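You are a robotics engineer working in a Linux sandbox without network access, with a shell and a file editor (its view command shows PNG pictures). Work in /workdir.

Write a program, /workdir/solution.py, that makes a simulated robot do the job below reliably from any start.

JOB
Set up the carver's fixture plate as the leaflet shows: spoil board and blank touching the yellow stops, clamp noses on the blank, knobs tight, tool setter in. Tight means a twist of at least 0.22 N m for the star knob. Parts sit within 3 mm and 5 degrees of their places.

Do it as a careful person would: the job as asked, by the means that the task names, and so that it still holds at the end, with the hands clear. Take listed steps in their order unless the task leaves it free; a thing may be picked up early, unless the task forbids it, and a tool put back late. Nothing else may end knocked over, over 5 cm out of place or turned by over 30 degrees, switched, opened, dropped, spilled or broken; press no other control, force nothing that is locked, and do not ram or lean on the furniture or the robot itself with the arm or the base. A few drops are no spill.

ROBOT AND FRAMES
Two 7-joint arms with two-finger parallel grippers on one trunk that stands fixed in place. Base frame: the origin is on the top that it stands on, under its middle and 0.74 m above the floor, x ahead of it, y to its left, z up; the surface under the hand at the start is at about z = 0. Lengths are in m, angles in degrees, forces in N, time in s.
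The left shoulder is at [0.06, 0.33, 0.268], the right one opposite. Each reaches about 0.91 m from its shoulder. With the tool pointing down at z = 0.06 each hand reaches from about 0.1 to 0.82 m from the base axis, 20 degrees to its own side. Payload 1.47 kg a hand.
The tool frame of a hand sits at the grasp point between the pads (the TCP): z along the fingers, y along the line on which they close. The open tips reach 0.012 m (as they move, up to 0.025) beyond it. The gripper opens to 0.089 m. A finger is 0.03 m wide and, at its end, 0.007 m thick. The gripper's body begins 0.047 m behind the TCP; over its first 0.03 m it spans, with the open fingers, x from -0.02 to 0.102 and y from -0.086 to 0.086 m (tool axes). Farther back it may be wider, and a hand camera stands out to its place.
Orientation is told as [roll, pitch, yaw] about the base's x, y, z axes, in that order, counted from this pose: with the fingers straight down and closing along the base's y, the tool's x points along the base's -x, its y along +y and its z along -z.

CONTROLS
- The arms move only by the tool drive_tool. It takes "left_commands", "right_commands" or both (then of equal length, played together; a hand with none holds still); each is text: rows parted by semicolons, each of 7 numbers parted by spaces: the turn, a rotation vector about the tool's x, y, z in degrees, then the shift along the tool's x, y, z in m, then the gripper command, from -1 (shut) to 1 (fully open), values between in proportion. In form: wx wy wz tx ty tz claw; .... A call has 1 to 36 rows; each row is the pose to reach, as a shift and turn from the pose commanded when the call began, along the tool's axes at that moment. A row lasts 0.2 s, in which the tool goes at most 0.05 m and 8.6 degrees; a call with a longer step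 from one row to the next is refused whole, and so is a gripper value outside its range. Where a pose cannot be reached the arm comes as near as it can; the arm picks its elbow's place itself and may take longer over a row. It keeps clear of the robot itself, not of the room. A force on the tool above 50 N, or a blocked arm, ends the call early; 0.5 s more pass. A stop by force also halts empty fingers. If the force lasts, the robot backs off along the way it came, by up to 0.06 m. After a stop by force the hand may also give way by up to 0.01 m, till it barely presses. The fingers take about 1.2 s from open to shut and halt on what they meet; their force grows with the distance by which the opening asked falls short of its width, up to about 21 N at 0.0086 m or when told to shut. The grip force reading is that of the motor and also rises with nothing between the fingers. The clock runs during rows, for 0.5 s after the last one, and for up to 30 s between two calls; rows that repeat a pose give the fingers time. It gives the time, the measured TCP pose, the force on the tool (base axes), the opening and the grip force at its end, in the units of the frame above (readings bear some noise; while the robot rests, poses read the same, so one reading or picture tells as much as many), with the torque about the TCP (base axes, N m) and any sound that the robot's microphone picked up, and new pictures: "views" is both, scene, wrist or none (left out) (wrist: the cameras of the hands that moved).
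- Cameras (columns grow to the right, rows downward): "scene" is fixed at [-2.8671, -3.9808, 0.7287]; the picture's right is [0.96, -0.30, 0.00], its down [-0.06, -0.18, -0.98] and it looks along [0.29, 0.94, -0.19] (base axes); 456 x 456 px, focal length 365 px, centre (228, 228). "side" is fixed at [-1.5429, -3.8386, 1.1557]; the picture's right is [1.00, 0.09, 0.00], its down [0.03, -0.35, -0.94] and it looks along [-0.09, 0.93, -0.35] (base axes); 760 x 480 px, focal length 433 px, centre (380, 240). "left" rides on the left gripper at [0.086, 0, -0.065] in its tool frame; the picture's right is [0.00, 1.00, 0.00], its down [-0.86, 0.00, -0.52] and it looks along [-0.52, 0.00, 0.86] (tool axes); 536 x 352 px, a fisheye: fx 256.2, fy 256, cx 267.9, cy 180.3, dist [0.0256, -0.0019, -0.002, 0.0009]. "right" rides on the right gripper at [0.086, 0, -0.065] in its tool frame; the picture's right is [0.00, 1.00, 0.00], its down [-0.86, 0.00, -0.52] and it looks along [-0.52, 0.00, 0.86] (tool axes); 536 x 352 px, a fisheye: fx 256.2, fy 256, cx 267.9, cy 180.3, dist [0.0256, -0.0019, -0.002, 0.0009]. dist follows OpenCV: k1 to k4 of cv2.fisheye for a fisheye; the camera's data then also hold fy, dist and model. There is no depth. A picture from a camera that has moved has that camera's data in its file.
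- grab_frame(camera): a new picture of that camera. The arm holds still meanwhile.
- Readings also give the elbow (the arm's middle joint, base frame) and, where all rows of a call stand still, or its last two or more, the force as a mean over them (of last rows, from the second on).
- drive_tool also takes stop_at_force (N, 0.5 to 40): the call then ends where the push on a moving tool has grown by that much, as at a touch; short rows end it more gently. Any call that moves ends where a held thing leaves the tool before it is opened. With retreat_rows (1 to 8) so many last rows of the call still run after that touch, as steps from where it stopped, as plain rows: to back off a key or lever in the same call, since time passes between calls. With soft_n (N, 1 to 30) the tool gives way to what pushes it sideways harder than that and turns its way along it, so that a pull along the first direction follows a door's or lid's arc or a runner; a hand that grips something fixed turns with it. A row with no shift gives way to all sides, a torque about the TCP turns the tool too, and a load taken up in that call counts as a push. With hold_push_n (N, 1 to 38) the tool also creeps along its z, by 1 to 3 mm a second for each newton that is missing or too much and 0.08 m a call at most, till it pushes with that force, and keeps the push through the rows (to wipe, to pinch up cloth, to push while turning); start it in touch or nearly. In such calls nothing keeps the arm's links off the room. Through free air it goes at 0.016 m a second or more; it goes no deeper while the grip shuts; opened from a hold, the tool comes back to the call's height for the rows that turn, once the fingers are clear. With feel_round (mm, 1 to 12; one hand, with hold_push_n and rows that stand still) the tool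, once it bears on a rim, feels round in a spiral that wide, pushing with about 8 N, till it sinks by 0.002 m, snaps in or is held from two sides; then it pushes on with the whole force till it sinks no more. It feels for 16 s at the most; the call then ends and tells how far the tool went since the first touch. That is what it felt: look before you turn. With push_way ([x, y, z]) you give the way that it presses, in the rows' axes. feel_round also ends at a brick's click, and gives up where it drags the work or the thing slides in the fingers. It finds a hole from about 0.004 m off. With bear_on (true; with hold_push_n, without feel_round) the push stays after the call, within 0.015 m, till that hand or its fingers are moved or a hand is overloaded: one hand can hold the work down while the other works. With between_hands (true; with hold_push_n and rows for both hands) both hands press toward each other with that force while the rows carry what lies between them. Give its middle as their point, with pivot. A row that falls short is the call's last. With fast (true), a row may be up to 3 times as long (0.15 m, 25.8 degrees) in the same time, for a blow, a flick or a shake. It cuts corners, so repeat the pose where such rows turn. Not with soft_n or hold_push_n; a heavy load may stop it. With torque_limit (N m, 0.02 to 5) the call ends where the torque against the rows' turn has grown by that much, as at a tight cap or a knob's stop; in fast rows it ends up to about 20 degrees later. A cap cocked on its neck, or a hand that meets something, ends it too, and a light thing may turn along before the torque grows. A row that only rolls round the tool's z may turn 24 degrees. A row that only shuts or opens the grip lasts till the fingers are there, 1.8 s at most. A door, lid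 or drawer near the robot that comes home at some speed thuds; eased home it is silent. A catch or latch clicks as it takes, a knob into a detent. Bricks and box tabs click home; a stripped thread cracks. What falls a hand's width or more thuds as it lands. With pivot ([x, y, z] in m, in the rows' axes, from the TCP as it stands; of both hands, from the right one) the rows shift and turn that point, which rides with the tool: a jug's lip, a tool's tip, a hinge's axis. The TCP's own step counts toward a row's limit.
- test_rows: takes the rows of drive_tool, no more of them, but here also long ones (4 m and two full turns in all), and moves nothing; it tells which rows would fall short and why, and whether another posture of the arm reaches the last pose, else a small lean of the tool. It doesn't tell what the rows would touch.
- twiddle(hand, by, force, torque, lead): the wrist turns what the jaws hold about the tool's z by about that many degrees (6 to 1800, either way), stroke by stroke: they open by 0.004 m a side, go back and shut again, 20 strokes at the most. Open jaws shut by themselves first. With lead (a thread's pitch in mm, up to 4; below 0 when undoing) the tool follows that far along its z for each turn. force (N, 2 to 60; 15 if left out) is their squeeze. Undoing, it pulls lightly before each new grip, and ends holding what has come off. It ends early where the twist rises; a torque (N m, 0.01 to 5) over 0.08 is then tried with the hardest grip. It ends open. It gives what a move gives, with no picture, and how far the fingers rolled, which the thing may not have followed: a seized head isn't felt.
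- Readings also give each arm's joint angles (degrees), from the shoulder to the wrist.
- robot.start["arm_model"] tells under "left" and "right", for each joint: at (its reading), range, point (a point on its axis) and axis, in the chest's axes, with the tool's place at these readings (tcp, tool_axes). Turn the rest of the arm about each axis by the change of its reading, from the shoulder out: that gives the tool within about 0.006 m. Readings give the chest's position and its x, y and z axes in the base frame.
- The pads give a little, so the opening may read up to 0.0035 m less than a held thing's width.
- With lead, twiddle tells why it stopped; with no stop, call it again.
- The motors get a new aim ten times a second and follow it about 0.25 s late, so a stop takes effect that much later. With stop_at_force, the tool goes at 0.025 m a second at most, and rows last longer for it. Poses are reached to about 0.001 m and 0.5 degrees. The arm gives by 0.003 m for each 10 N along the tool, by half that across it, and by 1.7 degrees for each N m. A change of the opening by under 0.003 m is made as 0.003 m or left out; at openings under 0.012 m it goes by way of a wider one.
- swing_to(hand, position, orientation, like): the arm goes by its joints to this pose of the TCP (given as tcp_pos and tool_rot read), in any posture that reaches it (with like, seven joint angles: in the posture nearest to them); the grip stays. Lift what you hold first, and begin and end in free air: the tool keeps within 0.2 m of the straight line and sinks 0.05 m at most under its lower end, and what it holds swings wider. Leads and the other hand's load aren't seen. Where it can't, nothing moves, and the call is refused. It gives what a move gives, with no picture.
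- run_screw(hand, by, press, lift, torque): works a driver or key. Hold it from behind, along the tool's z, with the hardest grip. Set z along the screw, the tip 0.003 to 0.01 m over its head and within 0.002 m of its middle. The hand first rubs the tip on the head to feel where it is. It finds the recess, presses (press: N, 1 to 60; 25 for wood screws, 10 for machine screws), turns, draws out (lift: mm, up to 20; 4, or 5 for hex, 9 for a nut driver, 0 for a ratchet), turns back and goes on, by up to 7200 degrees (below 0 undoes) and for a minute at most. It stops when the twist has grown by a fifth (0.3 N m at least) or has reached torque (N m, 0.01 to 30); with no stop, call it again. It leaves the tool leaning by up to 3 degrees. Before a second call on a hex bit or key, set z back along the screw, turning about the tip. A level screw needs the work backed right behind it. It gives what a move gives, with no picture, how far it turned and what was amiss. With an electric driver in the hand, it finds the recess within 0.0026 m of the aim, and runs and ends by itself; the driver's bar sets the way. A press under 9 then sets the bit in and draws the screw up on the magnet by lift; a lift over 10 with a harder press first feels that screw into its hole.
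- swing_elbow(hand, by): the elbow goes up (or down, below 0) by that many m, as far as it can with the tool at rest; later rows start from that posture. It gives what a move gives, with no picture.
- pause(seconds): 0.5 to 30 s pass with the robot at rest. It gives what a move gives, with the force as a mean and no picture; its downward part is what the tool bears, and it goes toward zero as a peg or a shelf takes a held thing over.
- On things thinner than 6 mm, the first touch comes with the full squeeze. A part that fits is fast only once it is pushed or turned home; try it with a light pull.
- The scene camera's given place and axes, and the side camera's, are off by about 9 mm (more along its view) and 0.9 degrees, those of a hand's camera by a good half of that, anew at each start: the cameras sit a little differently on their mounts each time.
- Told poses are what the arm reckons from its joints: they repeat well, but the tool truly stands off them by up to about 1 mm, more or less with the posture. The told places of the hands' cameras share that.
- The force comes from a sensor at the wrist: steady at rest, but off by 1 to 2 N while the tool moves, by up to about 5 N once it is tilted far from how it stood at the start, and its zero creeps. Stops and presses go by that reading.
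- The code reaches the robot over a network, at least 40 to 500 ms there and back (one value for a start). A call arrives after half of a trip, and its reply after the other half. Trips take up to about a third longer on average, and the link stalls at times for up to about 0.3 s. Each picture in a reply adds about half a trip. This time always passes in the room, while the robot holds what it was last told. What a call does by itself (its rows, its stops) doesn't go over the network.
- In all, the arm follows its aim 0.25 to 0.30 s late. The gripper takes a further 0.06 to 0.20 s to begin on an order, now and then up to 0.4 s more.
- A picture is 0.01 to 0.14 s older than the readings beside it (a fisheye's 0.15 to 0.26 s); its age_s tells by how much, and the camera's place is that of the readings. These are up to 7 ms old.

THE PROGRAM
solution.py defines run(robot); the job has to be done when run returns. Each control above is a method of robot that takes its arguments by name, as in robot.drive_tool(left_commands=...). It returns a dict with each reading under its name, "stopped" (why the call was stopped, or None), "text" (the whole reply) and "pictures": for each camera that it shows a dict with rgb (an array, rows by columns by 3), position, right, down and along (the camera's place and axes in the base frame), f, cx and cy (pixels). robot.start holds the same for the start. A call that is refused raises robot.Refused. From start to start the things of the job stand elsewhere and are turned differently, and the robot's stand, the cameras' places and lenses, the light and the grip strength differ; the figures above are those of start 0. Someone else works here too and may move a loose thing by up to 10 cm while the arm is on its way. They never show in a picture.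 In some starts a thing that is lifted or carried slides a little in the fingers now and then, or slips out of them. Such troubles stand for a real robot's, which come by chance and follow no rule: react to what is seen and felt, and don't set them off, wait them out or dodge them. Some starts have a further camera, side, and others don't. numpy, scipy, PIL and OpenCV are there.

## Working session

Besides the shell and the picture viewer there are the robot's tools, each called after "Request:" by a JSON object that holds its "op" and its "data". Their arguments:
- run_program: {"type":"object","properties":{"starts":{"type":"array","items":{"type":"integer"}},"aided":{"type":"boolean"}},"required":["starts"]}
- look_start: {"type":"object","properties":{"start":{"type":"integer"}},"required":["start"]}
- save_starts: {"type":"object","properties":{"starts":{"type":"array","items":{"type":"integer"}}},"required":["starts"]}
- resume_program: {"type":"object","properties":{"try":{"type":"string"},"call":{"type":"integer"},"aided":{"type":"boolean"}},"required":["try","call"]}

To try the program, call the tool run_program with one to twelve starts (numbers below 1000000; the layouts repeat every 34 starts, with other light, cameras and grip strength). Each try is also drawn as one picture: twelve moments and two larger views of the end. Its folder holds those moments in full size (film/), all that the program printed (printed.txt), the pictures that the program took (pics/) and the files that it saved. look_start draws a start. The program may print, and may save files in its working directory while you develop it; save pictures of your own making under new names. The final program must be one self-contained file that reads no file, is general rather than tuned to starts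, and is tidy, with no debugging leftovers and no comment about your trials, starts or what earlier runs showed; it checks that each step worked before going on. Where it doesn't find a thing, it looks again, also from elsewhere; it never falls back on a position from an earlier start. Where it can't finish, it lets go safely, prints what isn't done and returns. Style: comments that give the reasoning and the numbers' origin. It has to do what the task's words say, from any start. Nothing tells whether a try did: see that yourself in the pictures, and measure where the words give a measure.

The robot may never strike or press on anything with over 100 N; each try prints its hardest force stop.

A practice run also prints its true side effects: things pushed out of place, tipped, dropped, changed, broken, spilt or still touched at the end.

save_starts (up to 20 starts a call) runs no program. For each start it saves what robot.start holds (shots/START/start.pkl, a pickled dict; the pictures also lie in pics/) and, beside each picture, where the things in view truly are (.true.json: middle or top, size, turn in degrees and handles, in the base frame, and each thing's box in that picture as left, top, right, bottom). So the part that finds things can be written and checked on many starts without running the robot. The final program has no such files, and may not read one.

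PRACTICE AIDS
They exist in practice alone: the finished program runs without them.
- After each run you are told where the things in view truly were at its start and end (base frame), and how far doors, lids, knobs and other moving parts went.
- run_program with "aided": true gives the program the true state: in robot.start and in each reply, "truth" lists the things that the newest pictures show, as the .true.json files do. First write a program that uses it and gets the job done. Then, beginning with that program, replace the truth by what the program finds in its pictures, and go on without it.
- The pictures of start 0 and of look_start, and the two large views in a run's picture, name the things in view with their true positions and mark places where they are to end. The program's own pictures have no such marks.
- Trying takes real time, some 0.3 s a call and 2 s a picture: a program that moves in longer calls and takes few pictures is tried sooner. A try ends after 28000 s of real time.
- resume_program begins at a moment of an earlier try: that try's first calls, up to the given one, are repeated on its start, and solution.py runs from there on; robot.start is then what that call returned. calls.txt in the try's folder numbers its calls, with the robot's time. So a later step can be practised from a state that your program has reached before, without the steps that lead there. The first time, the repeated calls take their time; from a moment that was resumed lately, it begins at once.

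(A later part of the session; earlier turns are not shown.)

```bash
cd /workdir && sed -n 1,330p src/f_job.py
```

```text
# ------------------------------------------------------------------------------- handling a part

# A push that counts as a touch: the force reading is off by up to 2 N while the tool moves.
TOUCH = 4.5
# A push that counts as running into something on a way that should be free.
BUMP = 8
# Near a touch each row goes 1 mm: a stop acts 0.25 s late and the arm gives 0.3 mm for each N.
CREEP = 0.001
# How far a part may be off the planned grip, along and about the tool's axes: just gripped, it
# still stands at the height at which it was seen; once lifted it can slide any way along the pads.
GRIPPED = np.array([0.003, 0.0003, 0.0002, 0.005, 0.01, 0.005])
FIRM = np.array([0.0002, 0.0003, 0.0002, 0.005, 0.005, 0.005])
SLIDING = np.array([0.001, 0.0003, 0.004, 0.005, 0.1, 0.005])


class Handler:
    """Picks parts up, carries them and sets them down, with whichever arm the plan names."""

    def __init__(self, bench):
        self.bench = bench
        self.part = self.grasp = None

    @property
    def arm(self):
        return self.bench.arm

    @property
    def holding(self):
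        return self.part is not None and self.part.held is not None

    def descend(self, tool, above):
        """Come down to a little above a tool pose, ready to stop at anything in the way."""
        arm, target = self.arm, shift(above * Z) @ tool
        over = shift(max(arm.T[2, 3] - target[2, 3], 0) * Z) @ target
        if not arm.can_drive([over, tool, over]):
            raise Trouble("the arm cannot come straight down there")
        if arm.drive(line(arm.T, over, 0.01) + line(over, target, 0.005), stop_at_force=BUMP):
            raise Trouble("the hand met something on its way down")
        if norm((arm.T - target)[:3, 3]) > 0.003:
            raise Trouble("the arm fell short on its way down")

    def lower(self, tool, above, below):
        """Creep down through a tool pose until something is felt; tells how far above it that was."""
        self.arm.move(shift(-below * Z) @ tool, CREEP, shift(above * Z) @ tool, stop_at_force=TOUCH)
        return self.arm.T[2, 3] - tool[2, 3]

    def hold(self, held):
        self.part.held, self.part.T, self.part.handled = held, self.arm.T @ held, True
        self.grasp = self.grasp._replace(held=held)
        self.arm.load = apply(held, self.part.shape.corners)

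    def in_hand(self, view, held, leeway, searches=(6, 4, 3, 3)):
        """The held part's pose in the tool frame as a view has it, and the misfit.

        Any change of colour counts as an edge: the hand's shadow and the glare alter the part's own.
        """
        T, misfit = fit(self.part.shape, view.tool @ held, [view], leeway, view.tool[:3, :3], searches, ANY)
        return inv(view.tool) @ T, misfit

    def pick(self, part, way, grasp):
        arm, self.part, self.grasp = self.arm, part, grasp
        self.descend(way.tool, 0.008)
        arm.move(way.tool, 2 * CREEP, shift(0.008 * Z) @ way.tool, stop_at_force=BUMP)
        if arm.T[2, 3] > way.tool[2, 3] + 0.0025:
            raise Trouble("the fingers met something beside it")
        # The pads centre the part between them; along them it stays where it was.
        expected = shift((inv(arm.T) @ way.tool)[:3, 3] * (1, 0, 1)) @ grasp.held
        arm.set_opening(0)
        # The pads give by up to 3.5 mm, and a knob is 3 mm wider over two opposite lobes.
        if not -0.0045 < arm.opening - grasp.width < 0.0035:
            raise Trouble("the fingers did not close on it")
        view = arm.picture()
        held, misfit = self.in_hand(view, expected, GRIPPED)
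        elsewhere = min(self.in_hand(view, shift(x * X) @ expected, GRIPPED)[1] for x in (-0.012, -0.006, 0.006, 0.012))
        coloured = view.agreement(part.shape, arm.T @ held)[1]
        dev("grip", part.shape.name, arm.side, "tilt", round(angle(way.tool[:3, 2], -Z)), "open", arm.opening, "at", part.middle, "fit", (held - expected)[:3, 3] * 1000, misfit, elsewhere, coloured, "q", np.degrees(arm.q).round().astype(int).tolist())
        if coloured < 0.3 or elsewhere < misfit - 0.12 or norm((held - expected)[:3, 3]) > 0.005:
            raise Trouble("it does not sit in the fingers as planned")
        # The sighting before the grip and the one in it are about equally good.
        self.hold(blend(expected, held, 0.5 * (misfit < 0.5)))
        if arm.move(shift(0.015 * Z) @ arm.T, 0.005) or arm.rise():
            raise Trouble("it did not come up with the hand")

    def has_slid(self):
        """Take up a new pose in the fingers if it suits the newest picture clearly better."""
        if self.arm.opening < self.grasp.width - 0.006:
            raise Trouble("it has slipped out of the fingers")
        view = self.arm.view()
        as_before = self.in_hand(view, self.part.held, FIRM, (3, 3))[1]
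        starts = [shift([x, 0, z]) @ self.part.held for x, z in ((0, 0), (0, 0.003), (0, 0.006), (0, 0.01), (0.003, 0))]
        held, misfit = min((self.in_hand(view, start, SLIDING) for start in starts), key=lambda result: result[1])
        dev("in hand", (held - self.part.held)[:3, 3] * 1000, np.degrees(rotation_between(self.part.held, held))[1], as_before, misfit, "SLID" * int(misfit < as_before - 0.12))
        if misfit > as_before - 0.12:
            return False
        self.hold(held)
        return True

    def carry(self, goals, square=False):
        """Bring the held part over the handiest goal; returns that goal and the view from there."""
        for _ in range(3):
            way = plan_delivery(self.arm, self.part.shape, self.grasp, goals, self.bench.relief(without=self.part), square)
            if way is None:
                raise Trouble("there is no room to set it down as it is held")
            goal = way.tool @ self.part.held
            self.bench.send(self.arm, way.posture)
            view = self.bench.look()
            if not self.has_slid():
                return goal, view
        raise Trouble("it keeps sliding in the fingers")

    def let_go(self, slack=0.004):
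        part = self.part
        part.T = self.arm.T @ part.held
        self.arm.set_opening(self.grasp.width + 2 * slack)
        part.held, self.arm.load, part.views = None, NO_LOAD, []

    def leave(self):
        if self.arm.rise():
            raise Trouble("the hand caught on something as it rose")

    def lay_by(self):
        """Set the held part down on a bare spot: upright if the grip allows, else lying or as it hangs."""
        arm, part, bench = self.arm, self.part, self.bench
        self.leave()
        lowest = max(tip_reach(self.grasp.width) + 0.002 - arm.load[:, 2].max(), 0)
        for turns, level in (([UPRIGHT], 0), (lying(part.shape), 0), ([TOOL_DOWN @ part.held], lowest)):
            goals = lay_bys(bench, part, turns, level)
            if plan_delivery(arm, part.shape, self.grasp, goals, bench.relief(without=part)):
                break
        tool = self.carry(goals)[0] @ inv(part.held)
        self.descend(tool, 0.006)
        height = self.lower(tool, 0.006, 0.006)
        dev("lay by", height * 1000, part.middle)
        self.let_go(0.006)
        self.leave()
        bench.digest(bench.look(), part)

    def push(self, way, move, step):
        """Come down beside something and push it along; tells how far the hand got if it met a stop."""
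        self.bench.send(way.arm, way.posture, way.opening)
        self.descend(way.tool, 0)
        stopped = self.arm.move(shift(move) @ way.tool, step, way.tool, stop_at_force=TOUCH)
        gone = (self.arm.T - way.tool)[:3, 3] @ unit(move)
        self.arm.move(shift(-0.006 * unit(move)) @ self.arm.T)
        self.leave()
        return gone if stopped else None

    def recover(self):
        """After a mishap: put down what is still held, get clear, and look at what lies below."""
        arm, part = self.arm, self.part
        if self.holding and arm.opening > self.grasp.width - 0.006:
            return self.lay_by()
        if self.holding:
            self.bench.parts.remove(part)
            part.held, arm.load = None, NO_LOAD
        if arm.opening > arm.aim + 0.003:
            arm.set_opening(arm.opening + 0.008)
        self.leave()
        arm.set_opening(max(arm.aim, 0.04))
        self.bench.digest(self.bench.look(), part)


# --------------------------------------------------------------------------------------- the job

Step = collections.namedtuple("Step", "shape place")
# The leaflet's steps in their order, each part with its pose in the plate's frame.
STEPS = ([Step(STOP, shift([*xy, -SPIGOT])) for xy in STOP_HOLES]
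         + [Step(SPOIL, turn(Z, 90)), Step(BLANK, shift(SPOIL.height * Z) @ turn(Z, 90))]
         + [Step(POST, shift([*xy, -SPIGOT])) for xy in POST_HOLES]
         + [Step(CLAMP, shift([*xy, STACK]) @ turn(Z, 180 * (xy[0] > 0)) @ shift(-CLAMP_HOLE)) for xy in STUDS]
         + [Step(KNOB, shift([*xy, STACK + CLAMP.height])) for xy in STUDS]
         + [Step(SETTER, shift([*POCKET, -POCKET_DEPTH]))])
# How far above its place a part first meets the rim of its hole or the tip of its stud.
ENTRY = {STOP: SPIGOT, POST: SPIGOT, SETTER: POCKET_DEPTH, CLAMP: STUD_HEIGHT - STACK,
         KNOB: STUD_HEIGHT - STACK - CLAMP.height}
# Offsets to try where a part does not go in: rings no further apart than the fits are loose.
SEARCH = [r * turn(Z, a)[:3, 0] for r, spacing in ((0, 360), (0.0012, 60), (0.0024, 36)) for a in range(0, 360, spacing)]
# The studs' pitch in mm, and a twist with a good margin over the 0.22 N m that counts as tight.
PITCH, TIGHT = 1.25, 0.3


class Job(Handler):
    def __init__(self, robot):
        super().__init__(Bench(robot))
        self.fitted = [None] * len(STEPS)

    def open_steps(self):
        return [n for n, part in enumerate(self.fitted) if part is None or part.place is None]

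    def work(self):
        """Do the first open step until none is left; a step opens again if its part is disturbed."""
        self.bench.get_bearings()
        self.bench.survey()
        tries, upset = collections.Counter(), False
        while self.open_steps():
            n = self.open_steps()[0]
            tries[n] += 1
            if tries[n] > 14:
                raise Trouble(f"the {STEPS[n].shape.name} could not be put in its place")
            try:
                if upset:
                    self.recover()
                    upset = False
                self.attempt(n, tries[n] % 3 == 0)
            except Trouble as trouble:
                print(f"{STEPS[n].shape.name}: {trouble}.")
                # Whatever the cause, another posture is worth trying next.
                self.arm.shunned.append(self.arm.tried)
                upset = True

    def attempt(self, n, afresh):
        """A board that lies nearly in its place is only pushed home, unless that has failed twice."""
        step = STEPS[n]
        for part in self.bench.loose(step.shape) if step.shape in BOARDS and not afresh else ():
            off = cdist(apply(part.T, step.shape.corners), apply(self.bench.plate @ step.place, step.shape.corners))
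            if off.min(1).max() < 0.012:
                self.part = part
                return self.finish(n)
        return self.seat(n) if self.fetch(step) else self.lay_by()

    def goals(self, step):
        spin = ROUND if step.shape is KNOB else step.shape.spin
        # A board is set down 2.5 mm short of the stops and then pushed up to them.
        place = shift(-0.0025 * (X + Y) * (step.shape in BOARDS)) @ step.place
        return [self.bench.plate @ place @ turn(Z, a) for a in range(0, 360, spin)]

    def choose(self, step):
        """The next move as (part, way, grasp, whether it ends in the step's place).

        A part that cannot go there in one move is first stood on a bare spot; one that cannot
        be picked at all has its neighbours cleared away.
        """
        bench = self.bench
        footprint = apply(bench.plate @ step.place, step.shape.corners)
        parts = sorted(bench.loose(step.shape), key=lambda part: (not bench.on_plate(part.middle), part is not self.part,
                                                                  part.lean > 30, part.misfit > 0.4))
        if not parts:
            raise Trouble("none is to be seen")
        intruders = [part for part in bench.movable() if beyond(footprint, apply(part.T, part.shape.skin)).min() < 0.004]
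        for part in parts:
            if not bench.lying_on(part) and not set(intruders) - {part}:
                plan = plan_move(bench, part, self.goals(step), step.shape is KNOB)
                if plan:
                    return part, *plan, True
        gaps = {part: beyond(np.vstack(part.bodies), apply(parts[0].T, step.shape.skin)).min()
                for part in bench.movable() if part not in parts}
        neighbours = sorted((part for part in gaps if gaps[part] < 0.06), key=gaps.get)
        for part in [*intruders, *bench.lying_on(parts[0]), *parts, *neighbours]:
            for turns in ([UPRIGHT], lying(part.shape))[:1 + (part.lean > 45)]:
                plan = not bench.lying_on(part) and plan_move(bench, part, lay_bys(bench, part, turns), anyhow=True)
                if plan:
                    return part, *plan, False
        self.part = parts[0]
        shove = self.part.certain and self.part.lean < 3 and step.shape in (*BOARDS, CLAMP) and plan_shove(bench, self.part)
        if shove:
            dev("shove", self.part.middle, shove[1])
            self.push(*shove, 0.004)
            self.part.T, self.part.views = shift(shove[1]) @ self.part.T, []
        bench.inspect(self.part)
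        raise Trouble("it had to be pushed into the open" if shove else "no hand can get at it")

    def fetch(self, step):
        """Pick up the part that has to move next; tells whether it can go straight to its place."""
        bench = self.bench
        if not bench.loose(step.shape):
            bench.survey([step.shape], [] if self.part is None else [self.part.middle])
        looked_at, inspected = None, []
        for _ in range(8):
            self.part, way, grasp, direct = self.choose(step)
            # Someone may move things while the arm is on its way, so the last look is from close by.
            ready = looked_at is self.part and way.arm is self.arm and norm((way.tool - self.arm.T)[:2, 3]) < 0.03
            bench.send(way.arm, way.posture, way.opening)
            if ready:
                self.pick(self.part, way, grasp)
                return direct
            bench.digest(bench.look(), self.part)
            if self.part in bench.parts and not self.part.certain and self.part not in inspected:
                bench.inspect(self.part)
                inspected.append(self.part)
            if self.part not in bench.parts:
                raise Trouble("it is no longer where it was")
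            looked_at = self.part
        raise Trouble("it does not stay in one place")

    def seat(self, n):
        bench, part, step = self.bench, self.part, STEPS[n]
        goal, view = self.carry(self.goals(step), part.shape is KNOB)
        plate = plate_seen_from(view, bench.plate, goal[:3, 3])
        dev("plate", (plate - bench.plate)[:3, 3] * 1000)
        tool = plate @ inv(bench.plate) @ goal @ inv(part.held)
        if part.shape in BOARDS:
            self.lay_board(tool)
        elif part.shape is KNOB:
            self.screw_down(tool)
        else:
            self.insert(tool, ENTRY[part.shape])
        self.leave()
        self.finish(n)

    def finish(self, n):
        """Push a board home (along, then across once more, as it may have turned), and check the step."""
        part, place = self.part, STEPS[n].place
        if part.shape in BOARDS:
            for direction in (X, Y, X):
                self.push_boards(direction)
        self.fitted[n], part.place, part.T = part, place, self.bench.plate @ place
        self.check(part)

    def insert(self, tool, entry):
        """Feel a pin or the setter into its hole, or a clamp over its stud."""
        self.descend(tool, entry + 0.004)
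        for offset in SEARCH:
            aim = shift(offset) @ tool
            height = self.lower(aim, entry + 0.002, 0.003)
            dev("insert", offset * 1000, (self.arm.T - tool)[:3, 3] * 1000, self.arm.force)
            if height < entry / 2:
                return self.let_go()
            self.arm.move(shift((entry + 0.003) * Z) @ aim)
        raise Trouble("it does not go in")

    def lay_board(self, tool):
        self.descend(tool, 0.005)
        height = self.lower(tool, 0.005, 0.004)
        dev("board", (self.arm.T - tool)[:3, 3] * 1000)
        if height > 0.003:
            raise Trouble("it does not come down flat")
        self.let_go()

    def push_boards(self, direction):
        """Push the boards up to the stops with the edge of the shut fingers.
```

```bash
cd /workdir && sed -n 330,700p src/f_job.py
```

```text
        """Push the boards up to the stops with the edge of the shut fingers.

        The edge spans both boards, so they end flush. Pushed by the blank alone, high above their
        holes, the stops would lean over by 6 degrees; the spoil board meets them at their feet.
        """
        bench = self.bench
        home = apply(STEPS[3].place, SPOIL.corners) @ direction
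        now = [apply(inv(bench.plate) @ part.T, part.shape.corners) @ direction for part in bench.parts
               if part.shape in BOARDS and bench.on_plate(part.middle)]
        gap = home.min() - np.min([home, *now]) + 0.006
        tools = [bench.plate @ tool for tool in pushers((home.min() - gap) * direction + 0.003 * Z, direction)]
        options = itertools.chain(*ways(bench.arms, tools, [0, 0], bench.relief(), [0]))
        way = min(options, key=lambda way: way.cost + (way.arm is not self.arm), default=None)
        if way is None:
            raise Trouble("there is no room to push it up to the stops")
        # Arm and stops give by 2 mm before the push is felt.
        gone = self.push(way, (gap + 0.008) * bench.plate[:3, :3] @ direction, 0.6 * CREEP)
        dev("push", direction, gone and (gap - gone) * 1000, gap * 1000)
        if gone is None or gone < gap - 0.001:
            raise Trouble("it does not meet the stops")

    def screw_down(self, tool):
        arm, entry = self.arm, ENTRY[KNOB]
        self.descend(tool, entry + 0.004)
        height = self.lower(tool, entry + 0.004, 0.003 - entry)
        dev("knob on stud", (arm.T - tool)[:3, 3] * 1000, arm.force)
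        if abs(height - entry) > 0.0025:
            raise Trouble("it does not meet the stud's tip")
        rolled = 0
        while rolled < 1.5 * 360e3 * entry / PITCH:
            stopped = arm.call("twiddle", hand=arm.side, by=900, lead=PITCH, torque=TIGHT)
            rolled += arm.reply["fingers rolled"]
            dev("twiddle", (arm.T - tool)[:3, 3] * 1000, rolled, stopped, np.degrees(arm.q).round().astype(int).tolist())
            if stopped:
                break
        self.let_go()
        if "torque asked" not in (stopped or ""):
            raise Trouble("it does not get tight")

    def check(self, newest):
        """Look over the fitted parts; one that two views show astray counts as loose again."""
        bench = self.bench
        if self.arm.aim < 0.04:
            self.arm.set_opening(0.04)
        views = [bench.look()]
        for part in [part for part in self.fitted if part is not None and part.place is not None]:
            verdict, T = bench.astray(part, views[-1])
            verdicts = [verdict]
            while len(verdicts) < 4 and False not in verdicts and verdicts.count(True) < 2 and (part is newest or True in verdicts):
                views.append(bench.look_at(part.middle, 0.2, unlike=views[-2:]))
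                verdict, T = bench.astray(part, views[-1])
                verdicts.append(verdict)
            if verdicts.count(True) >= 2:
                print(f"The {part.shape.name} is not in its place.")
                part.place, part.T = None, T
        bench.digest(views[-1])

    def stand_down(self):
        """Put down what is still held, take both hands clear, and tell what is left undone."""
        for action in [self.recover] * 2 * bool(self.open_steps()) + [arm.retire for arm in self.bench.arms]:
            try:
                action()
            except Trouble as trouble:
                print(f"While standing down: {trouble}.")
        undone = [STEPS[n].shape.name for n in self.open_steps()]
        print("Not done: " + ", ".join(undone) + "." if undone else "The fixture is set up.")


def run(robot):
    job = Job(robot)
    try:
        job.work()
    except Trouble as trouble:
        print(f"Giving up: {trouble}.")
    job.stand_down()
```

```bash
cd /workdir && cat src/d_bench.py src/dev.py; cat ed.py build.sh
```

```text
# ---------------------------------------------------------------------------- knowing the bench

# Beyond this range a pixel is wider than 1.8 mm, too coarse for a stop's outline.
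SIGHT = 0.46
# How far a fitted part may seem off its place (see RESTING), and what shows of it once fitted.
SEATED = np.array([0.0002, 0.0002, 0.0001, 0.002, 0.002, 0.003])
PROUD = {STOP: STOP.looking(STOP.pieces[1:]), POST: POST.looking(POST.pieces[1:]),
         SETTER: SETTER.looking([lathe((0.016, POCKET_DEPTH), (0.016, 0.027))]),
         BLANK: BLANK.looking([slab(0.18, 0.056, STACK) - SPOIL.height * Z])}
BALL = lathe(*((np.cos(a), np.sin(a)) for a in np.radians([-75, -45, -15, 15, 45, 75]))) * 1.1


class Bench:
    """What is known of the things on the bench, and the looking that keeps it up to date."""

    def __init__(self, robot):
        self.room = Room()
        self.arms = left, right = [Arm(robot, side, self.room) for side in ("left", "right")]
        left.other, right.other = right, left
        self.uprights = np.vstack([MAST, left.chain.column, right.chain.column])
        self.screens = [BALL * ball[3] + ball[:3] for ball in MAST]
        self.screens += [body + arm.chain.shoulder * (1, 1, 0) for body in COLUMN_BODIES for arm in self.arms]
        self.arm = left
        self.plate = None
        self.parts = []
        self.overviews = []

    def loose(self, shape):
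        return [part for part in self.parts if part.shape is shape and part.place is None and part.held is None]

    def movable(self):
        return [part for shape in SHAPES if shape is not BLOCK for part in self.loose(shape)]

    def lying_on(self, part):
        """The loose parts that rest on a part or hang over it."""
        outline = np.vstack(part.bodies)
        return [other for other in self.movable() if other.middle[2] > part.middle[2] + 0.002
                and beyond(outline, apply(other.T, other.shape.skin)).min() < 0.001]

    def missing(self, shape):
        return shape.count - sum(part.shape is shape for part in self.parts)

    def set_plate(self, plate):
        self.plate = plate
        for part in self.parts:
            if part.place is not None:
                part.T = plate @ part.place

    def on_plate(self, point):
        return (abs(apply(inv(self.plate), point)[:2]) < PLATE_BODY[:, :2].max(0)).all()

    def relief(self, without=None):
        bodies = [apply(self.plate, body) for body in (PLATE_BODY, *STUD_BODIES)]
        return Relief(bodies + [body for part in self.parts if part is not without for body in part.bodies])

    def send(self, arm, q, opening=None):
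        """Bring an arm to a posture; only one arm is ever out over the bench."""
        arm.other.retire()
        self.arm = arm
        if arm.plate is not None:
            self.set_plate(arm.plate)
        if opening is not None and opening < arm.aim:
            arm.set_opening(opening)
        arm.travel(q)
        if opening is not None and opening > arm.aim:
            arm.set_opening(opening)

    def look(self):
        """A picture from where the working hand is, with all that hides the bench marked."""
        view = self.arm.picture()
        view.clear &= ~view.cover(self.screens)
        if self.room.leaflet is not None and self.arm.plate is not None:
            self.paint(view)
        return view

    def look_at(self, point, distance, unlike=()):
        """Aim a camera at a point, from another side than those of the views in unlike.

        Where none can be aimed, the view is the one from where the hand happens to be.
        """
        tools, costs = [], []
        for yaw, pitch, further in itertools.product(range(0, 360, 30), (0, 20, -20), (0, 0.05, 0.12)):
            tool = tool_pose((0, 0, 0), yaw, pitch)
            camera = tool @ CAMERA_MOUNT
            tool[:3, 3] = point - camera[:3, 3] - (distance + further) * camera[:3, 2]
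            ray = point - np.outer(np.linspace(0.05, distance, 8), camera[:3, 2])
            tools.append(tool)
            costs.append(15 * further + 0.5 * (pitch < 0) + 2 * (min(self.room.gap(ray).min(), ball_gap(ray, self.uprights).min()) < 0.02)
                         + sum(3 * ramp(angle(camera[:2, 2], view.T[:2, 2]), 100, 20) for view in unlike))
        options = []
        for arm in self.arms:
            postures, reach = arm.reach(tools, arm.opening, arm.load)
            options += [(cost + 0.6 * (arm is not self.arm), arm, q) for cost, q in zip(reach + costs, postures)]
        for _, arm, q in sorted((option for option in options if np.isfinite(option[0])), key=lambda option: option[0])[:3]:
            try:
                self.send(arm, q)
                break
            except Trouble as trouble:
                print(f"Looking from elsewhere: {trouble}.")
        return self.look()

    def measure_room(self):
        """Walls stand where the bench's colour ends; the leaflet stands behind the plate."""
        origin = np.array([0.3, 0, 0]) if self.plate is None else self.plate[:3, 3] * (1, 1, 0)
        left = bench_edge(self.overviews, origin, Y, np.linspace(-0.15, 0.3, 40))
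        front = bench_edge(self.overviews, origin, X, np.r_[np.linspace(-0.5, -0.3, 20), np.linspace(0.3, 0.5, 20)])
        if left is not None:
            self.room.left = origin[1] + left - 0.005
        if front is not None:
            self.room.front = origin[0] + front - 0.005
        if self.plate is not None:
            self.room.leaflet = find_leaflet(self.overviews, self.plate)

    def get_bearings(self):
        """Find the walls, the plate and the leaflet, and calibrate both hand cameras on the plate."""
        self.overviews = [arm.view() for arm in self.arms]
        self.measure_room()
        self.plate = find_plate(self.overviews)
        for y in (0.1, -0.1, 0.3, -0.3, 0.0):
            if self.plate is None:
                self.overviews.append(self.look_at(np.array([0.3, y, 0]), 0.45, unlike=self.overviews[-1:]))
                self.plate = find_plate(self.overviews[-1:])
        if self.plate is None:
            raise Trouble("the fixture plate is nowhere to be seen")
        self.measure_room()
        for arm in self.arms[::-1]:
            self.calibrate_camera(arm)
        self.measure_room()

    def calibrate_camera(self, arm):
        """Only the last joint turns between the views, so the arm's own error stays the same."""
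        for height in (0.14, 0.17, 0.2):
            tools = [tool_pose(apply(self.plate, [-0.01, 0, height]), yaw) for yaw in range(0, 360, 45)]
            postures, costs = arm.reach(tools, FULL_OPENING)
            views = []
            for roll in np.radians([-135, -45, 45, 135]) if np.isfinite(costs.min()) else ():
                self.send(arm, np.r_[postures[costs.argmin(), :6], roll])
                views.append(self.look())
            mount, plate, error = calibrate(views, self.plate)
            if error < 0.6:
                for view in self.overviews + views:
                    if view.side == arm.side:
                        view.set_mount(mount)
                arm.mount, arm.plate = mount, plate
                self.set_plate(plate)
                self.overviews += views
                return
        raise Trouble(f"the {arm.side} camera cannot make out the plate's rings")

    def annotate(self, view):
        """Mark the leaflet, what lies off the bench, and the plate with its painted rings."""
        view.clear &= ~view.cover([apply(self.room.leaflet, LEAFLET_BODY)], 2)
        x, y, _ = view.ground(np.dstack(np.indices(view.a.shape)[::-1]), 0).transpose(2, 0, 1)
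        # The plate stands in the middle of the bench's width, and the robot at its near edge.
        view.clear &= (x > -0.07) & (x < self.room.front) & (abs(y - self.plate[1, 3]) < self.room.left - self.plate[1, 3])
        self.paint(view)

    def paint(self, view):
        view.on_bench &= ~view.cover([apply(self.plate, PLATE_BODY)], 3)
        for shape in (STOP, POST, SETTER):
            rings = [apply(self.plate, lathe((radius + 0.001, 0)) + (*xy, 0)) for xy, radius, colour in RINGS if colour is shape]
            view.painted[shape] = view.cover(rings, 2)

    def levels(self, view, uv, shape):
        """The heights of the flat tops on which a part seen at a pixel may rest."""
        tops = [apply(self.plate, PLATE_BODY)]
        tops += [np.vstack(part.bodies) for part in self.parts if part.place is not None
                 or (part.shape in WOODS and shape not in WOODS and part.held is None)]
        levels = []
        for corners in sorted(tops, key=lambda corners: -corners[:, 2].max()):
            level = corners[:, 2].max()
            outside = beyond(corners, view.ground(uv, level + 0.01))
            if outside < min(shape.radius / 2, 0.02):
                levels.append(level)
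            if outside < -0.008:
                return levels
        return levels + [0]

    def sightings(self, view, colour, settled):
        """The parts of one colour that a view shows, apart from the settled ones."""
        left_over = (view.mask(colour[0]) > 0.5) & view.usable(colour[0])
        left_over &= ~view.cover([body for part in settled for body in part.bodies], 4)
        left_over = cv2.morphologyEx(left_over.astype(np.uint8), cv2.MORPH_OPEN, disc(1)) > 0
        found, patches = [], blobs(left_over, 25)
        while patches and len(found) < 4:
            patch, middle = patches.pop(0)
            distance = norm(view.ground(middle, 0.015) - view.eye)
            # Seen end on, the slimmest part still fills a sixth of its bounding circle.
            filled = patch.sum() / (np.pi * (view.focal[0] * colour[0].radius / distance) ** 2)
            if distance > SIGHT or not 0.07 < filled < 2.5:
                continue
            # Wood is told by its tint against the bench, unless the hand has just put it there.
            known = [part.shape for part in self.parts if part.shape in colour and part.handled and part not in settled
                     and beyond(np.vstack(part.bodies), view.ground(middle, part.middle[2])) < 0]
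            shape = colour[0] if colour is not WOODS else known[0] if known else view.wood_kind(patch)
            guesses = guess_poses(view, shape, patch, self.levels(view, middle, shape))
            part = Part(shape, guesses, [view]) if guesses else None
            # The plate's holes and the shade under the clamps can pass for parts, but only roughly.
            if part and part.shown_in(view) and part.misfit < (0.4 if self.on_plate(part.middle) else 0.7):
                found.append(part)
                patches += blobs(patch & ~view.cover(part.bodies, 4), 25)
        return found

    def digest(self, view, focus=None):
        """Bring the list of parts up to date with a view; focus is measured afresh in any case."""
        self.annotate(view)
        for colour in COLOURS:
            settled, open_to_change, gone = [], [], []
            for part in (part for part in self.parts if part.shape in colour):
                seen, coloured = view.agreement(part.shape, part.T)
                distance = norm(part.middle - view.eye)
                better = distance < 0.85 * part.range or len(part.views) < 2 or coloured < 0.6
                if part.place is not None or part.held is not None:
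                    settled.append(part)
                elif seen > 0.6 and coloured < 0.25 and distance < SIGHT:
                    gone.append(part)
                else:
                    (open_to_change if part is focus or (seen > 0.7 and better) else settled).append(part)
            for new in self.sightings(view, colour, settled):
                # It is a known part if it lies where that one does, or else if that one has vanished.
                same = ([part for part in open_to_change if beyond(np.vstack(part.bodies), new.middle) < 0.012]
                        or [part for part in gone if part.shape is new.shape])
                if same:
                    old = min(same, key=lambda part: norm(part.middle - new.middle))
                    old.take_in(new)
                    (gone if old in gone else open_to_change).remove(old)
                else:
                    self.parts.append(new)
            self.parts = [part for part in self.parts if part not in gone]
            for shape in colour:
                while self.missing(shape) < 0:
                    self.parts.remove(max(self.loose(shape), key=lambda part: part.misfit + part.range))

    def astray(self, part, view):
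        """Whether a view shows a fitted part off its place (None if it shows too little), and its pose there.

        A body cannot hide the part if a plane has it on one side, and part and camera on the other.
        """
        clear, own = view.clear, np.vstack([*part.bodies, view.eye])
        others = [body for other in self.parts if other is not part for body in other.bodies]
        others += [apply(self.plate, stud) for stud in STUD_BODIES]
        own = own[own[:, 2] > self.plate[2, 3] - 0.001]
        hiding = [body for body in others if not ((body.min(0) > own.max(0) - 0.001) | (body.max(0) < own.min(0) + 0.001)).any()]
        view.clear = clear & ~view.cover(hiding, 2)
        shape, verdict, T = PROUD.get(part.shape, part.shape), None, part.T
        seen, coloured = view.agreement(shape, part.T)
        if seen > 0.35 and norm(part.middle - view.eye) < 0.3:
            T, misfit = fit(shape, part.T, [view], searches=(10, 6, 3, 3))
            off, turned = norm((T - part.T)[:2, 3]), np.degrees(norm(rotation_between(T, part.T)))
            # The pose found has to suit the edges clearly better than the right one does.
            gain = fit(shape, part.T, [view], SEATED, searches=(3, 3))[1] - misfit
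            verdict = coloured < 0.3 or (gain > 0.12 and (off > 0.0025 or (shape.spin > 90 and turned > 4)))
            dev("   check", part.shape.name, f"seen {seen:.2f} col {coloured:.2f} misfit {misfit:.2f} gain {gain:.2f} off {off * 1000:.1f} turned {turned:.1f}", "ASTRAY" * int(verdict))
        view.clear = clear
        return verdict, T

    def inspect(self, part):
        """Look at a part from close by and from other sides, until its pose is beyond doubt."""
        taken = part.views[-1:]
        for _ in range(3):
            taken.append(self.look_at(part.middle, 0.2, unlike=taken))
            self.digest(taken[-1], part)
            if part not in self.parts or part.certain:
                return

    def survey(self, wanted=SHAPES, first=()):
        """Look over the bench, first from afar and then closer from other sides, until all is found."""
        y = self.plate[1, 3]
        spots = [(0.5, y + 0.33), (0.17, y + 0.33), (0.12, y), (0.52, y), (0.5, y - 0.33), (0.17, y - 0.33)]
        if self.arm.side == "right":
            spots.reverse()
        spots = [*first, *spots]
        taken = [[] for _ in spots]
        for distance in (0.33, 0.26, 0.3):
            for spot, views in zip(spots, taken):
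                if not any(self.missing(shape) for shape in wanted):
                    return
                views.append(self.look_at(np.array([*spot[:2], 0]), distance, unlike=views))
                self.digest(views[-1])


# ======================================================================= DEV ONLY
import pickle, time, traceback, zlib
_real_run = run
LOG = []
OUT = []
import builtins
_print = builtins.print
def print(*a): OUT.append(' '.join(map(str, a)) + '\n')
def _slim(r):
    r = dict(r)
    r['pictures'] = {k: {**v, 'rgb': cv2.imencode('.png', np.asarray(v['rgb']))[1].tobytes()} for k, v in (r.get('pictures') or {}).items() if k in ('left', 'right')}
    return r
class Spy:
    def __init__(s, robot):
        s.r = robot; s.start = robot.start; s.Refused = robot.Refused
        LOG.append(('start', {}, _slim(robot.start)))
    def __getattr__(s, name):
        def f(**kw):
            try: r = getattr(s.r, name)(**kw)
            except s.Refused as e:
                LOG.append((name, kw, str(e))); print(f'[{len(LOG)-1}] REFUSED', name, e); raise
            LOG.append((name, kw, _slim(r)))
            for k in r:
                if 'leant' in k or 'sound' in k or 'heard' in k: print(f'[{len(LOG)-1}] !!!', k, r[k] if 'leant' not in k else '')
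            if name == 'swing_to':
                d = np.abs(np.array(r[kw['hand'] + '_joint angles']) - kw['like']).max()
                if d > 25: print(f'[{len(LOG)-1}] swing off by {d:.1f} deg')
            return r
        return f
def run(robot):
    t0 = time.process_time()
    try: _real_run(Spy(robot))
    except Exception: print(traceback.format_exc()[-1500:])
    pickle.dump(LOG, open('log.pkl', 'wb'))
    print(f'calls {len(LOG)} cpu {time.process_time()-t0:.0f}')
    open('dev.txt', 'w').write(''.join(OUT))
    _print(''.join(l for l in OUT if not l.startswith('[') or '!!!' in l or 'REFUSED' in l)[-1500:])
def dev(*a):
    print(f'[{len(LOG)-1}]', *[np.round(x, 4 if np.abs(x).max() < 0.7 and np.ndim(x) == 0 else 2 if np.abs(x).max() > 0.7 else 3) if isinstance(x, (float, np.ndarray)) else x for x in a])

_survey = Bench.survey
def _snap(b, *a):
    _survey(b, *a)
    if not a:
        pickle.dump(dict(plate=b.plate, room=vars(b.room), arms=[(x.mount, x.plate) for x in b.arms], parts=[(p.shape.name, p.T, p.misfit) for p in b.parts]), open('bench.pkl', 'wb'))
        dev('surveyed; missing', {s.name: b.missing(s) for s in SHAPES if b.missing(s)})
Bench.survey = _snap
def sub(path, old, new, count=1):
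    path='/workdir/src/'+path if '/' not in path else path
    s=open(path).read()
    assert s.count(old)==count, (path, old, s.count(old))
    open(path,'w').write(s.replace(old,new))
def between(path, a, b, new):
    path='/workdir/src/'+path
    s=open(path).read()
    assert s.count(a)==1,(a,s.count(a))
    i=s.index(a); j=s.index(b,i+1) if b else len(s)
    open(path,'w').write(s[:i]+new+s[j:])
A,B,C,D,E,F='a_parts.py','b_vision.py','c_motion.py','d_bench.py','e_plans.py','f_job.py'
#!/bin/bash
# ./build.sh [final | experiment.py]
cd /workdir
join() { for f in "$@"; do cat $f; echo; echo; done | sed -e :a -e '/^\n*$/{$d;N;ba' -e '}'; }
if [ "$1" = final ]; then join src/[a-z]_*.py > solution.py; else join src/[a-z]_*.py $1 src/dev.py > solution.py; fi
python3 -m py_compile solution.py && wc -l solution.py
```

```bash
cd /workdir && cat src/a_parts.py
```

```text
"""Set up the carver's fixture plate in the leaflet's order.

Stops, spoil board, blank, heel posts, clamps, knobs and tool setter are found with the hand
cameras by fitting their outlines, carried by whichever arm has room, and seated by touch.
Lengths are in m and angles in degrees unless a name says otherwise; poses are 4 x 4 matrices.
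"""
import collections
import copy
import functools
import itertools

import cv2
import numpy as np
from numpy.linalg import inv, norm
from scipy.ndimage import maximum_filter1d
from scipy.optimize import least_squares
from scipy.sparse.csgraph import dijkstra
from scipy.spatial import ConvexHull
from scipy.spatial.distance import cdist
from scipy.spatial.transform import Rotation

# ------------------------------------------------------------------------------------ geometry

X, Y, Z = np.eye(3)


class Trouble(Exception):
    """A step did not work out; the message says why."""


def pose(rotation=np.eye(3), position=(0, 0, 0)):
    T = np.eye(4)
    T[:3, :3], T[:3, 3] = rotation, position
    return T


def shift(position):
    return pose(position=position)


def turn(axis, degrees):
    return pose(Rotation.from_rotvec(np.multiply(axis, degrees), degrees=True).as_matrix())


def apply(T, points):
    return np.asarray(points) @ T[:3, :3].T + T[:3, 3]


def unit(v):
    return v / (norm(v, axis=-1, keepdims=True) + 1e-12)


def angle(u, v):
    return np.degrees(np.arccos(np.clip(unit(u) @ unit(v), -1, 1)))


def rotation_between(A, B):
    """Rotation vector (radians, base axes) that takes pose A's axes to pose B's."""
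    return Rotation.from_matrix(B[:3, :3] @ A[:3, :3].T).as_rotvec()


def blend(A, B, share):
    R = Rotation.from_rotvec(share * rotation_between(A, B)).as_matrix() @ A[:3, :3]
    return pose(R, A[:3, 3] + share * (B[:3, 3] - A[:3, 3]))


def ramp(value, low, high):
    return np.clip((value - low) / (high - low), 0, 1)


def disc(radius):
    return cv2.getStructuringElement(cv2.MORPH_ELLIPSE, (2 * radius + 1,) * 2)


def lathe(*profile):
    """Corners of a convex turned body, from (radius, height) pairs."""
    a = np.radians(np.arange(0, 360, 15))
    return np.vstack([np.c_[r * np.cos(a), r * np.sin(a), np.full(len(a), z)] for r, z in profile])


def box(low, high):
    return np.array(list(itertools.product(*zip(low, high))))


def slab(length, width, height):
    return box((-length / 2, -width / 2, 0), (length / 2, width / 2, height))


def beyond(corners, points):
    """How far points lie outside a convex body as seen from above, below zero inside."""
    sides = ConvexHull(corners[:, :2]).equations
    return (points[..., :2] @ sides[:, :2].T + sides[:, 2]).max(-1)


def skin(pieces, spacing=0.004):
    """Points that cover the surfaces of convex pieces, for clearance checks."""
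    points = []
    for piece in pieces:
        for a, b, c in piece[ConvexHull(piece).simplices]:
            n = int(max(norm(b - a), norm(c - a), norm(c - b)) / spacing) + 1
            i, j = np.triu_indices(n + 1)
            points.append(a + np.outer(i / n, b - a) + np.outer((j - i) / n, c - a))
    points = np.vstack(points)
    return points[np.unique(np.round(points / spacing * 1.3), axis=0, return_index=True)[1]]


# ------------------------------------------------------------------------------- the kit's parts
# All sizes are those of the kit, measured from close views with a calibrated hand camera.
# A part's frame has its origin in the middle of its underside and z up as it is fitted.

class Shape:
    """A kind of part.

    pieces: convex bodies in its colour; marks: (corners, facing) of patches in another colour;
    rests: (turn, yaws, rarity) for each way it can lie on a level top;
    pinches: (closing axis, width, point to hold, how far the tips may pass below that point);
    spin: the turn about z after which it looks the same again.
    """

    def __init__(self, name, pieces, rests, pinches=(), spin=360, marks=(), count=1):
        self.name, self.pieces, self.rests, self.pinches = name, pieces, rests, pinches
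        self.spin, self.marks, self.count, self.kind = spin, marks, count, self
        self.corners = np.vstack(list(pieces) + [corners for corners, _ in marks])
        self.height = self.corners[:, 2].max()
        self.middle = Z * self.height / 2
        self.radius = norm(self.corners - self.middle, axis=1).max()
        self.skin = skin(pieces)

    def looking(self, pieces):
        """The same kind of part with another outline."""
        other = copy.copy(self)
        other.pieces = pieces
        return other

    def resting(self, turned, xy, level):
        """The pose with the given turn, its middle over xy and its lowest point on level."""
        low = apply(turned, self.corners)[:, 2].min()
        return shift([*(np.asarray(xy[:2]) - apply(turned, self.middle)[:2]), level - low]) @ turned


UPRIGHT, UPSIDE_DOWN, ON_SIDE, ON_END = np.eye(4), turn(X, 180), turn(X, 90), turn(Y, -90)
ROUND = 15
ROUND_RESTS = [(UPRIGHT, [0], 0), (ON_END, range(0, 360, 20), 0.03), (UPSIDE_DOWN, [0], 0.1)]
FLAT_RESTS = [(UPRIGHT, range(0, 180, 10), 0)]
SPIGOT = 0.013


def pin_shape(name, radius, height):
    """The tips end 6 mm above the head's shoulder, and so above the plate; lying, it can also be held endwise."""
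    pieces = [lathe((0.0033, 0), (0.0045, 0.002), (0.0045, SPIGOT)), lathe((radius, SPIGOT), (radius, height))]
    pinches = [(Y, 2 * radius, 0.029 * Z, 0.01), (Z, height, height / 2 * Z, 0.006)]
    return Shape(name, pieces, ROUND_RESTS, pinches, ROUND, count=3)


def board_shape(name, thickness):
    """Held 23 mm off the middle, the fingers come down between the studs and the stops."""
    pinches = [(Y, 0.056, np.array([x, 0, thickness / 2]), 0.003) for x in (0, -0.023, 0.023, -0.05, 0.05, -0.075, 0.075)]
    return Shape(name, [slab(0.18, 0.056, thickness)], FLAT_RESTS, pinches, 180)


STOP = pin_shape("yellow stop", 0.008, 0.036)
POST = pin_shape("red heel post", 0.011, 0.041)
SPOIL = board_shape("spoil board", 0.010)
BLANK = board_shape("blank", 0.018)
BLOCK = Shape("post block", [slab(0.17, 0.096, 0.02)], FLAT_RESTS)

# The clamp's x points to its bevelled nose; the hole lies off the middle, toward the nose.
CLAMP_HOLE = np.array([0.009, 0, 0])
CLAMP = Shape(
    "strap clamp",
    [np.array([(x, y, z) for y in (-0.012, 0.012)
               for x, z in ((0.041, 0), (0.041, 0.003), (0.028, 0.01), (-0.041, 0.01), (-0.041, 0))])],
    [(UPRIGHT, range(0, 360, 12), 0), (ON_END, range(0, 360, 30), 0.1), (UPSIDE_DOWN, range(0, 360, 12), 0.12),
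     (ON_SIDE, range(0, 360, 12), 0.2), (inv(ON_SIDE), range(0, 360, 12), 0.2)],
    [(axis, width, np.array([x, 0, 0.005]), 0.003) for x in (0.009, -0.008, 0.021, -0.026) for axis, width in ((Y, 0.024), (Z, 0.01))],
    marks=[(lathe((0.0045, 0.01)) + CLAMP_HOLE, Z), (lathe((0.0045, 0)) + CLAMP_HOLE, -Z)], count=3)

# Six lobes round a core, on a brass hub. The first lobe lies on x, so pads along y meet two each.
KNOB = Shape(
    "star knob",
    [lathe((0.0145, 0.011), (0.0145, 0.023))]
    + [apply(turn(Z, a), lathe((0.005, 0.011), (0.005, 0.023))[::2] + 0.0125 * X) for a in range(0, 360, 60)],
    [(UPRIGHT, range(0, 60, 15), 0), (ON_SIDE, range(0, 360, 30), 0.1), (UPSIDE_DOWN, range(0, 60, 15), 0.12)],
    [(Y, 0.032, 0.017 * Z, 0.008)], 60, [(lathe((0.008, 0), (0.008, 0.011)), -Z)], count=3)

SETTER = Shape("tool setter", [lathe((0.016, 0), (0.016, 0.027))],
               [(UPRIGHT, [0], 0), (ON_END, range(0, 360, 20), 0.1), (UPSIDE_DOWN, [0], 0.2)],
               [(Y, 0.032, 0.02 * Z, 0.007)], ROUND, [(lathe((0.0095, 0.027), (0.0095, 0.031)), Z)])

PINS, BOARDS, WOODS = (STOP, POST), (SPOIL, BLANK), (SPOIL, BLANK, BLOCK)
COLOURS = [(STOP,), (POST,), WOODS, (CLAMP,), (KNOB,), (SETTER,)]
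SHAPES = sum(COLOURS, ())

# The plate's frame has its origin on the top face, under the blank's middle, with x toward the
# leaflet and y toward the end stop, as the leaflet's view from above has it.
PLATE_TOP = 0.018
PLATE_BODY = box((-0.11, -0.145, -PLATE_TOP), (0.11, 0.145, 0))
STOP_HOLES = [(0, 0.0982), (0.0362, 0.05), (0.0362, -0.05)]
POST_HOLES = [(0.088, 0), (-0.088, 0.048), (-0.088, -0.048)]
POCKET, POCKET_DEPTH = (0.07, -0.108), 0.008
STACK = SPOIL.height + BLANK.height
STUDS = [(0.05, 0), (-0.05, 0.048), (-0.05, -0.048)]
STUD_HEIGHT = 0.045
STUD_BODIES = [lathe((0.004, 0), (0.004, STUD_HEIGHT)) + (*xy, 0) for xy in STUDS]
PLAIN_HOLES = [(0.088, 0.1), (0.088, 0.05), (0.088, -0.05), (-0.04, 0.125), (-0.04, -0.125),
               (-0.088, 0.1), (-0.088, 0), (-0.088, -0.1)]
# Circles to sight on: (middle, outer radius, the part whose colour it has).
DARK = "dark hole"
RINGS = ([(xy, 0.012, STOP) for xy in STOP_HOLES] + [(xy, 0.012, POST) for xy in POST_HOLES]
         + [(POCKET, 0.0233, SETTER)])
CIRCLES = RINGS + [(xy, 0.0049, DARK) for xy in PLAIN_HOLES]

# The leaflet leans back on a stand, at 60 degrees; its frame has its origin in the middle of its foot.
LEAFLET_BODY = np.array([(x, y, z) for y in (-0.21, 0.21) for x, z in ((0, 0), (0.15, 0.265), (0.193, 0))])
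LEAFLET_FACES = np.vstack([np.unique(ConvexHull(LEAFLET_BODY).equations.round(6), axis=0), (0, 0, 1, -0.265)])

# The robot's fixed parts as balls (x, y, z, radius): the mast's foot and bracket, its pole, which
# leans back by 1 in 4, and its head; then the column under a shoulder, from the shoulder's foot.
MAST = np.array([(0, 0, 0.02, 0.055), (0, 0, 0.07, 0.045), (0.04, 0, 0.1, 0.037), (-0.05, 0, 0.1, 0.04)]
                + [(0.03 - z / 4, 0, z, 0.025) for z in np.arange(0.13, 0.77, 0.03)] + [(-0.16, 0, 0.82, 0.07)])
COLUMN = np.array([(0, 0, 0.01, 0.068)] + [(0, 0, z, 0.057) for z in np.arange(0.05, 0.24, 0.045)])
COLUMN_BODIES = [lathe((0.066, 0), (0.066, 0.014)), lathe((0.052, 0), (0.052, 0.3))]

# ------------------------------------------------------------------------------------- the hand

FULL_OPENING = 0.089
PAD_HALF_WIDTH = 0.016
NO_LOAD = np.zeros((0, 3))
# The tool's axes at zero roll, pitch and yaw, and the camera's nominal mount, both as specified.
TOOL_DOWN = pose(np.diag([-1.0, 1, -1]))
CAMERA_MOUNT = pose(np.array([Y, unit(np.array([-0.856, 0, -0.517])), unit(np.array([-0.517, 0, 0.856]))]).T,
                    (0.086, 0, -0.065))


def tip_reach(opening):
    """How far the tips stand beyond the TCP: they swing on links of 55 mm (from touching a top)."""
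    return np.sqrt(0.055 ** 2 - ((opening - 0.017) / 2) ** 2) - 0.0296


def hand_boxes(opening):
    """The gripper as (low, high) boxes in its tool frame, sized from the other hand's pictures."""
    w, tip = opening / 2, tip_reach(opening)
    finger = [((-PAD_HALF_WIDTH, w, tip - 0.04), (PAD_HALF_WIDTH, w + 0.007, tip)),
              ((-0.009, w, tip - 0.042), (0.009, w + 0.0135, tip - 0.007)),
              ((-0.015, w - 0.004, tip - 0.058), (0.015, w + 0.025, tip - 0.04)),
              ((-0.015, 0.02, tip - 0.1), (0.015, min(w + 0.05, 0.087), tip - 0.058))]
    mirrored = [((a[0], -b[1], a[2]), (b[0], -a[1], b[2])) for a, b in finger]
    body = [((-0.024, -0.054, -0.08), (0.034, 0.054, -0.047)),
            ((-0.036, -0.054, -0.17), (0.038, 0.054, -0.08)),
            ((-0.057, -0.02, -0.125), (-0.03, 0.02, -0.078)),
            ((0.035, -0.01, -0.127), (0.08, 0.01, -0.088)),
            ((0.074, -0.016, -0.1), (0.11, 0.016, -0.062)),
            ((-0.046, -0.046, -0.29), (0.046, 0.046, -0.17))]
    return np.array(finger + mirrored + body)


def hand_corners(opening):
    return np.vstack([box(low, high) for low, high in hand_boxes(opening)])


@functools.cache
def hand_skin(*openings):
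    """Points all over the hand, with its fingers at each of the openings."""
    fingers = [box(*size) for opening in openings for size in hand_boxes(opening)[:8]]
    return np.vstack([skin(fingers, 0.004), skin([box(*size) for size in hand_boxes(0)[8:]], 0.009),
                      *(hand_corners(opening) for opening in openings)])


@functools.cache
def hand_shell(opening):
    """A coarser skin, for keeping the hand off the walls and the leaflet."""
    return np.vstack([skin([box(*size) for size in hand_boxes(opening)[:-1]], 0.025), hand_corners(opening)[:-8]])


def tool_pose(position, yaw, pitch=0):
    return shift(position) @ turn(Z, yaw) @ turn(Y, pitch) @ TOOL_DOWN
```

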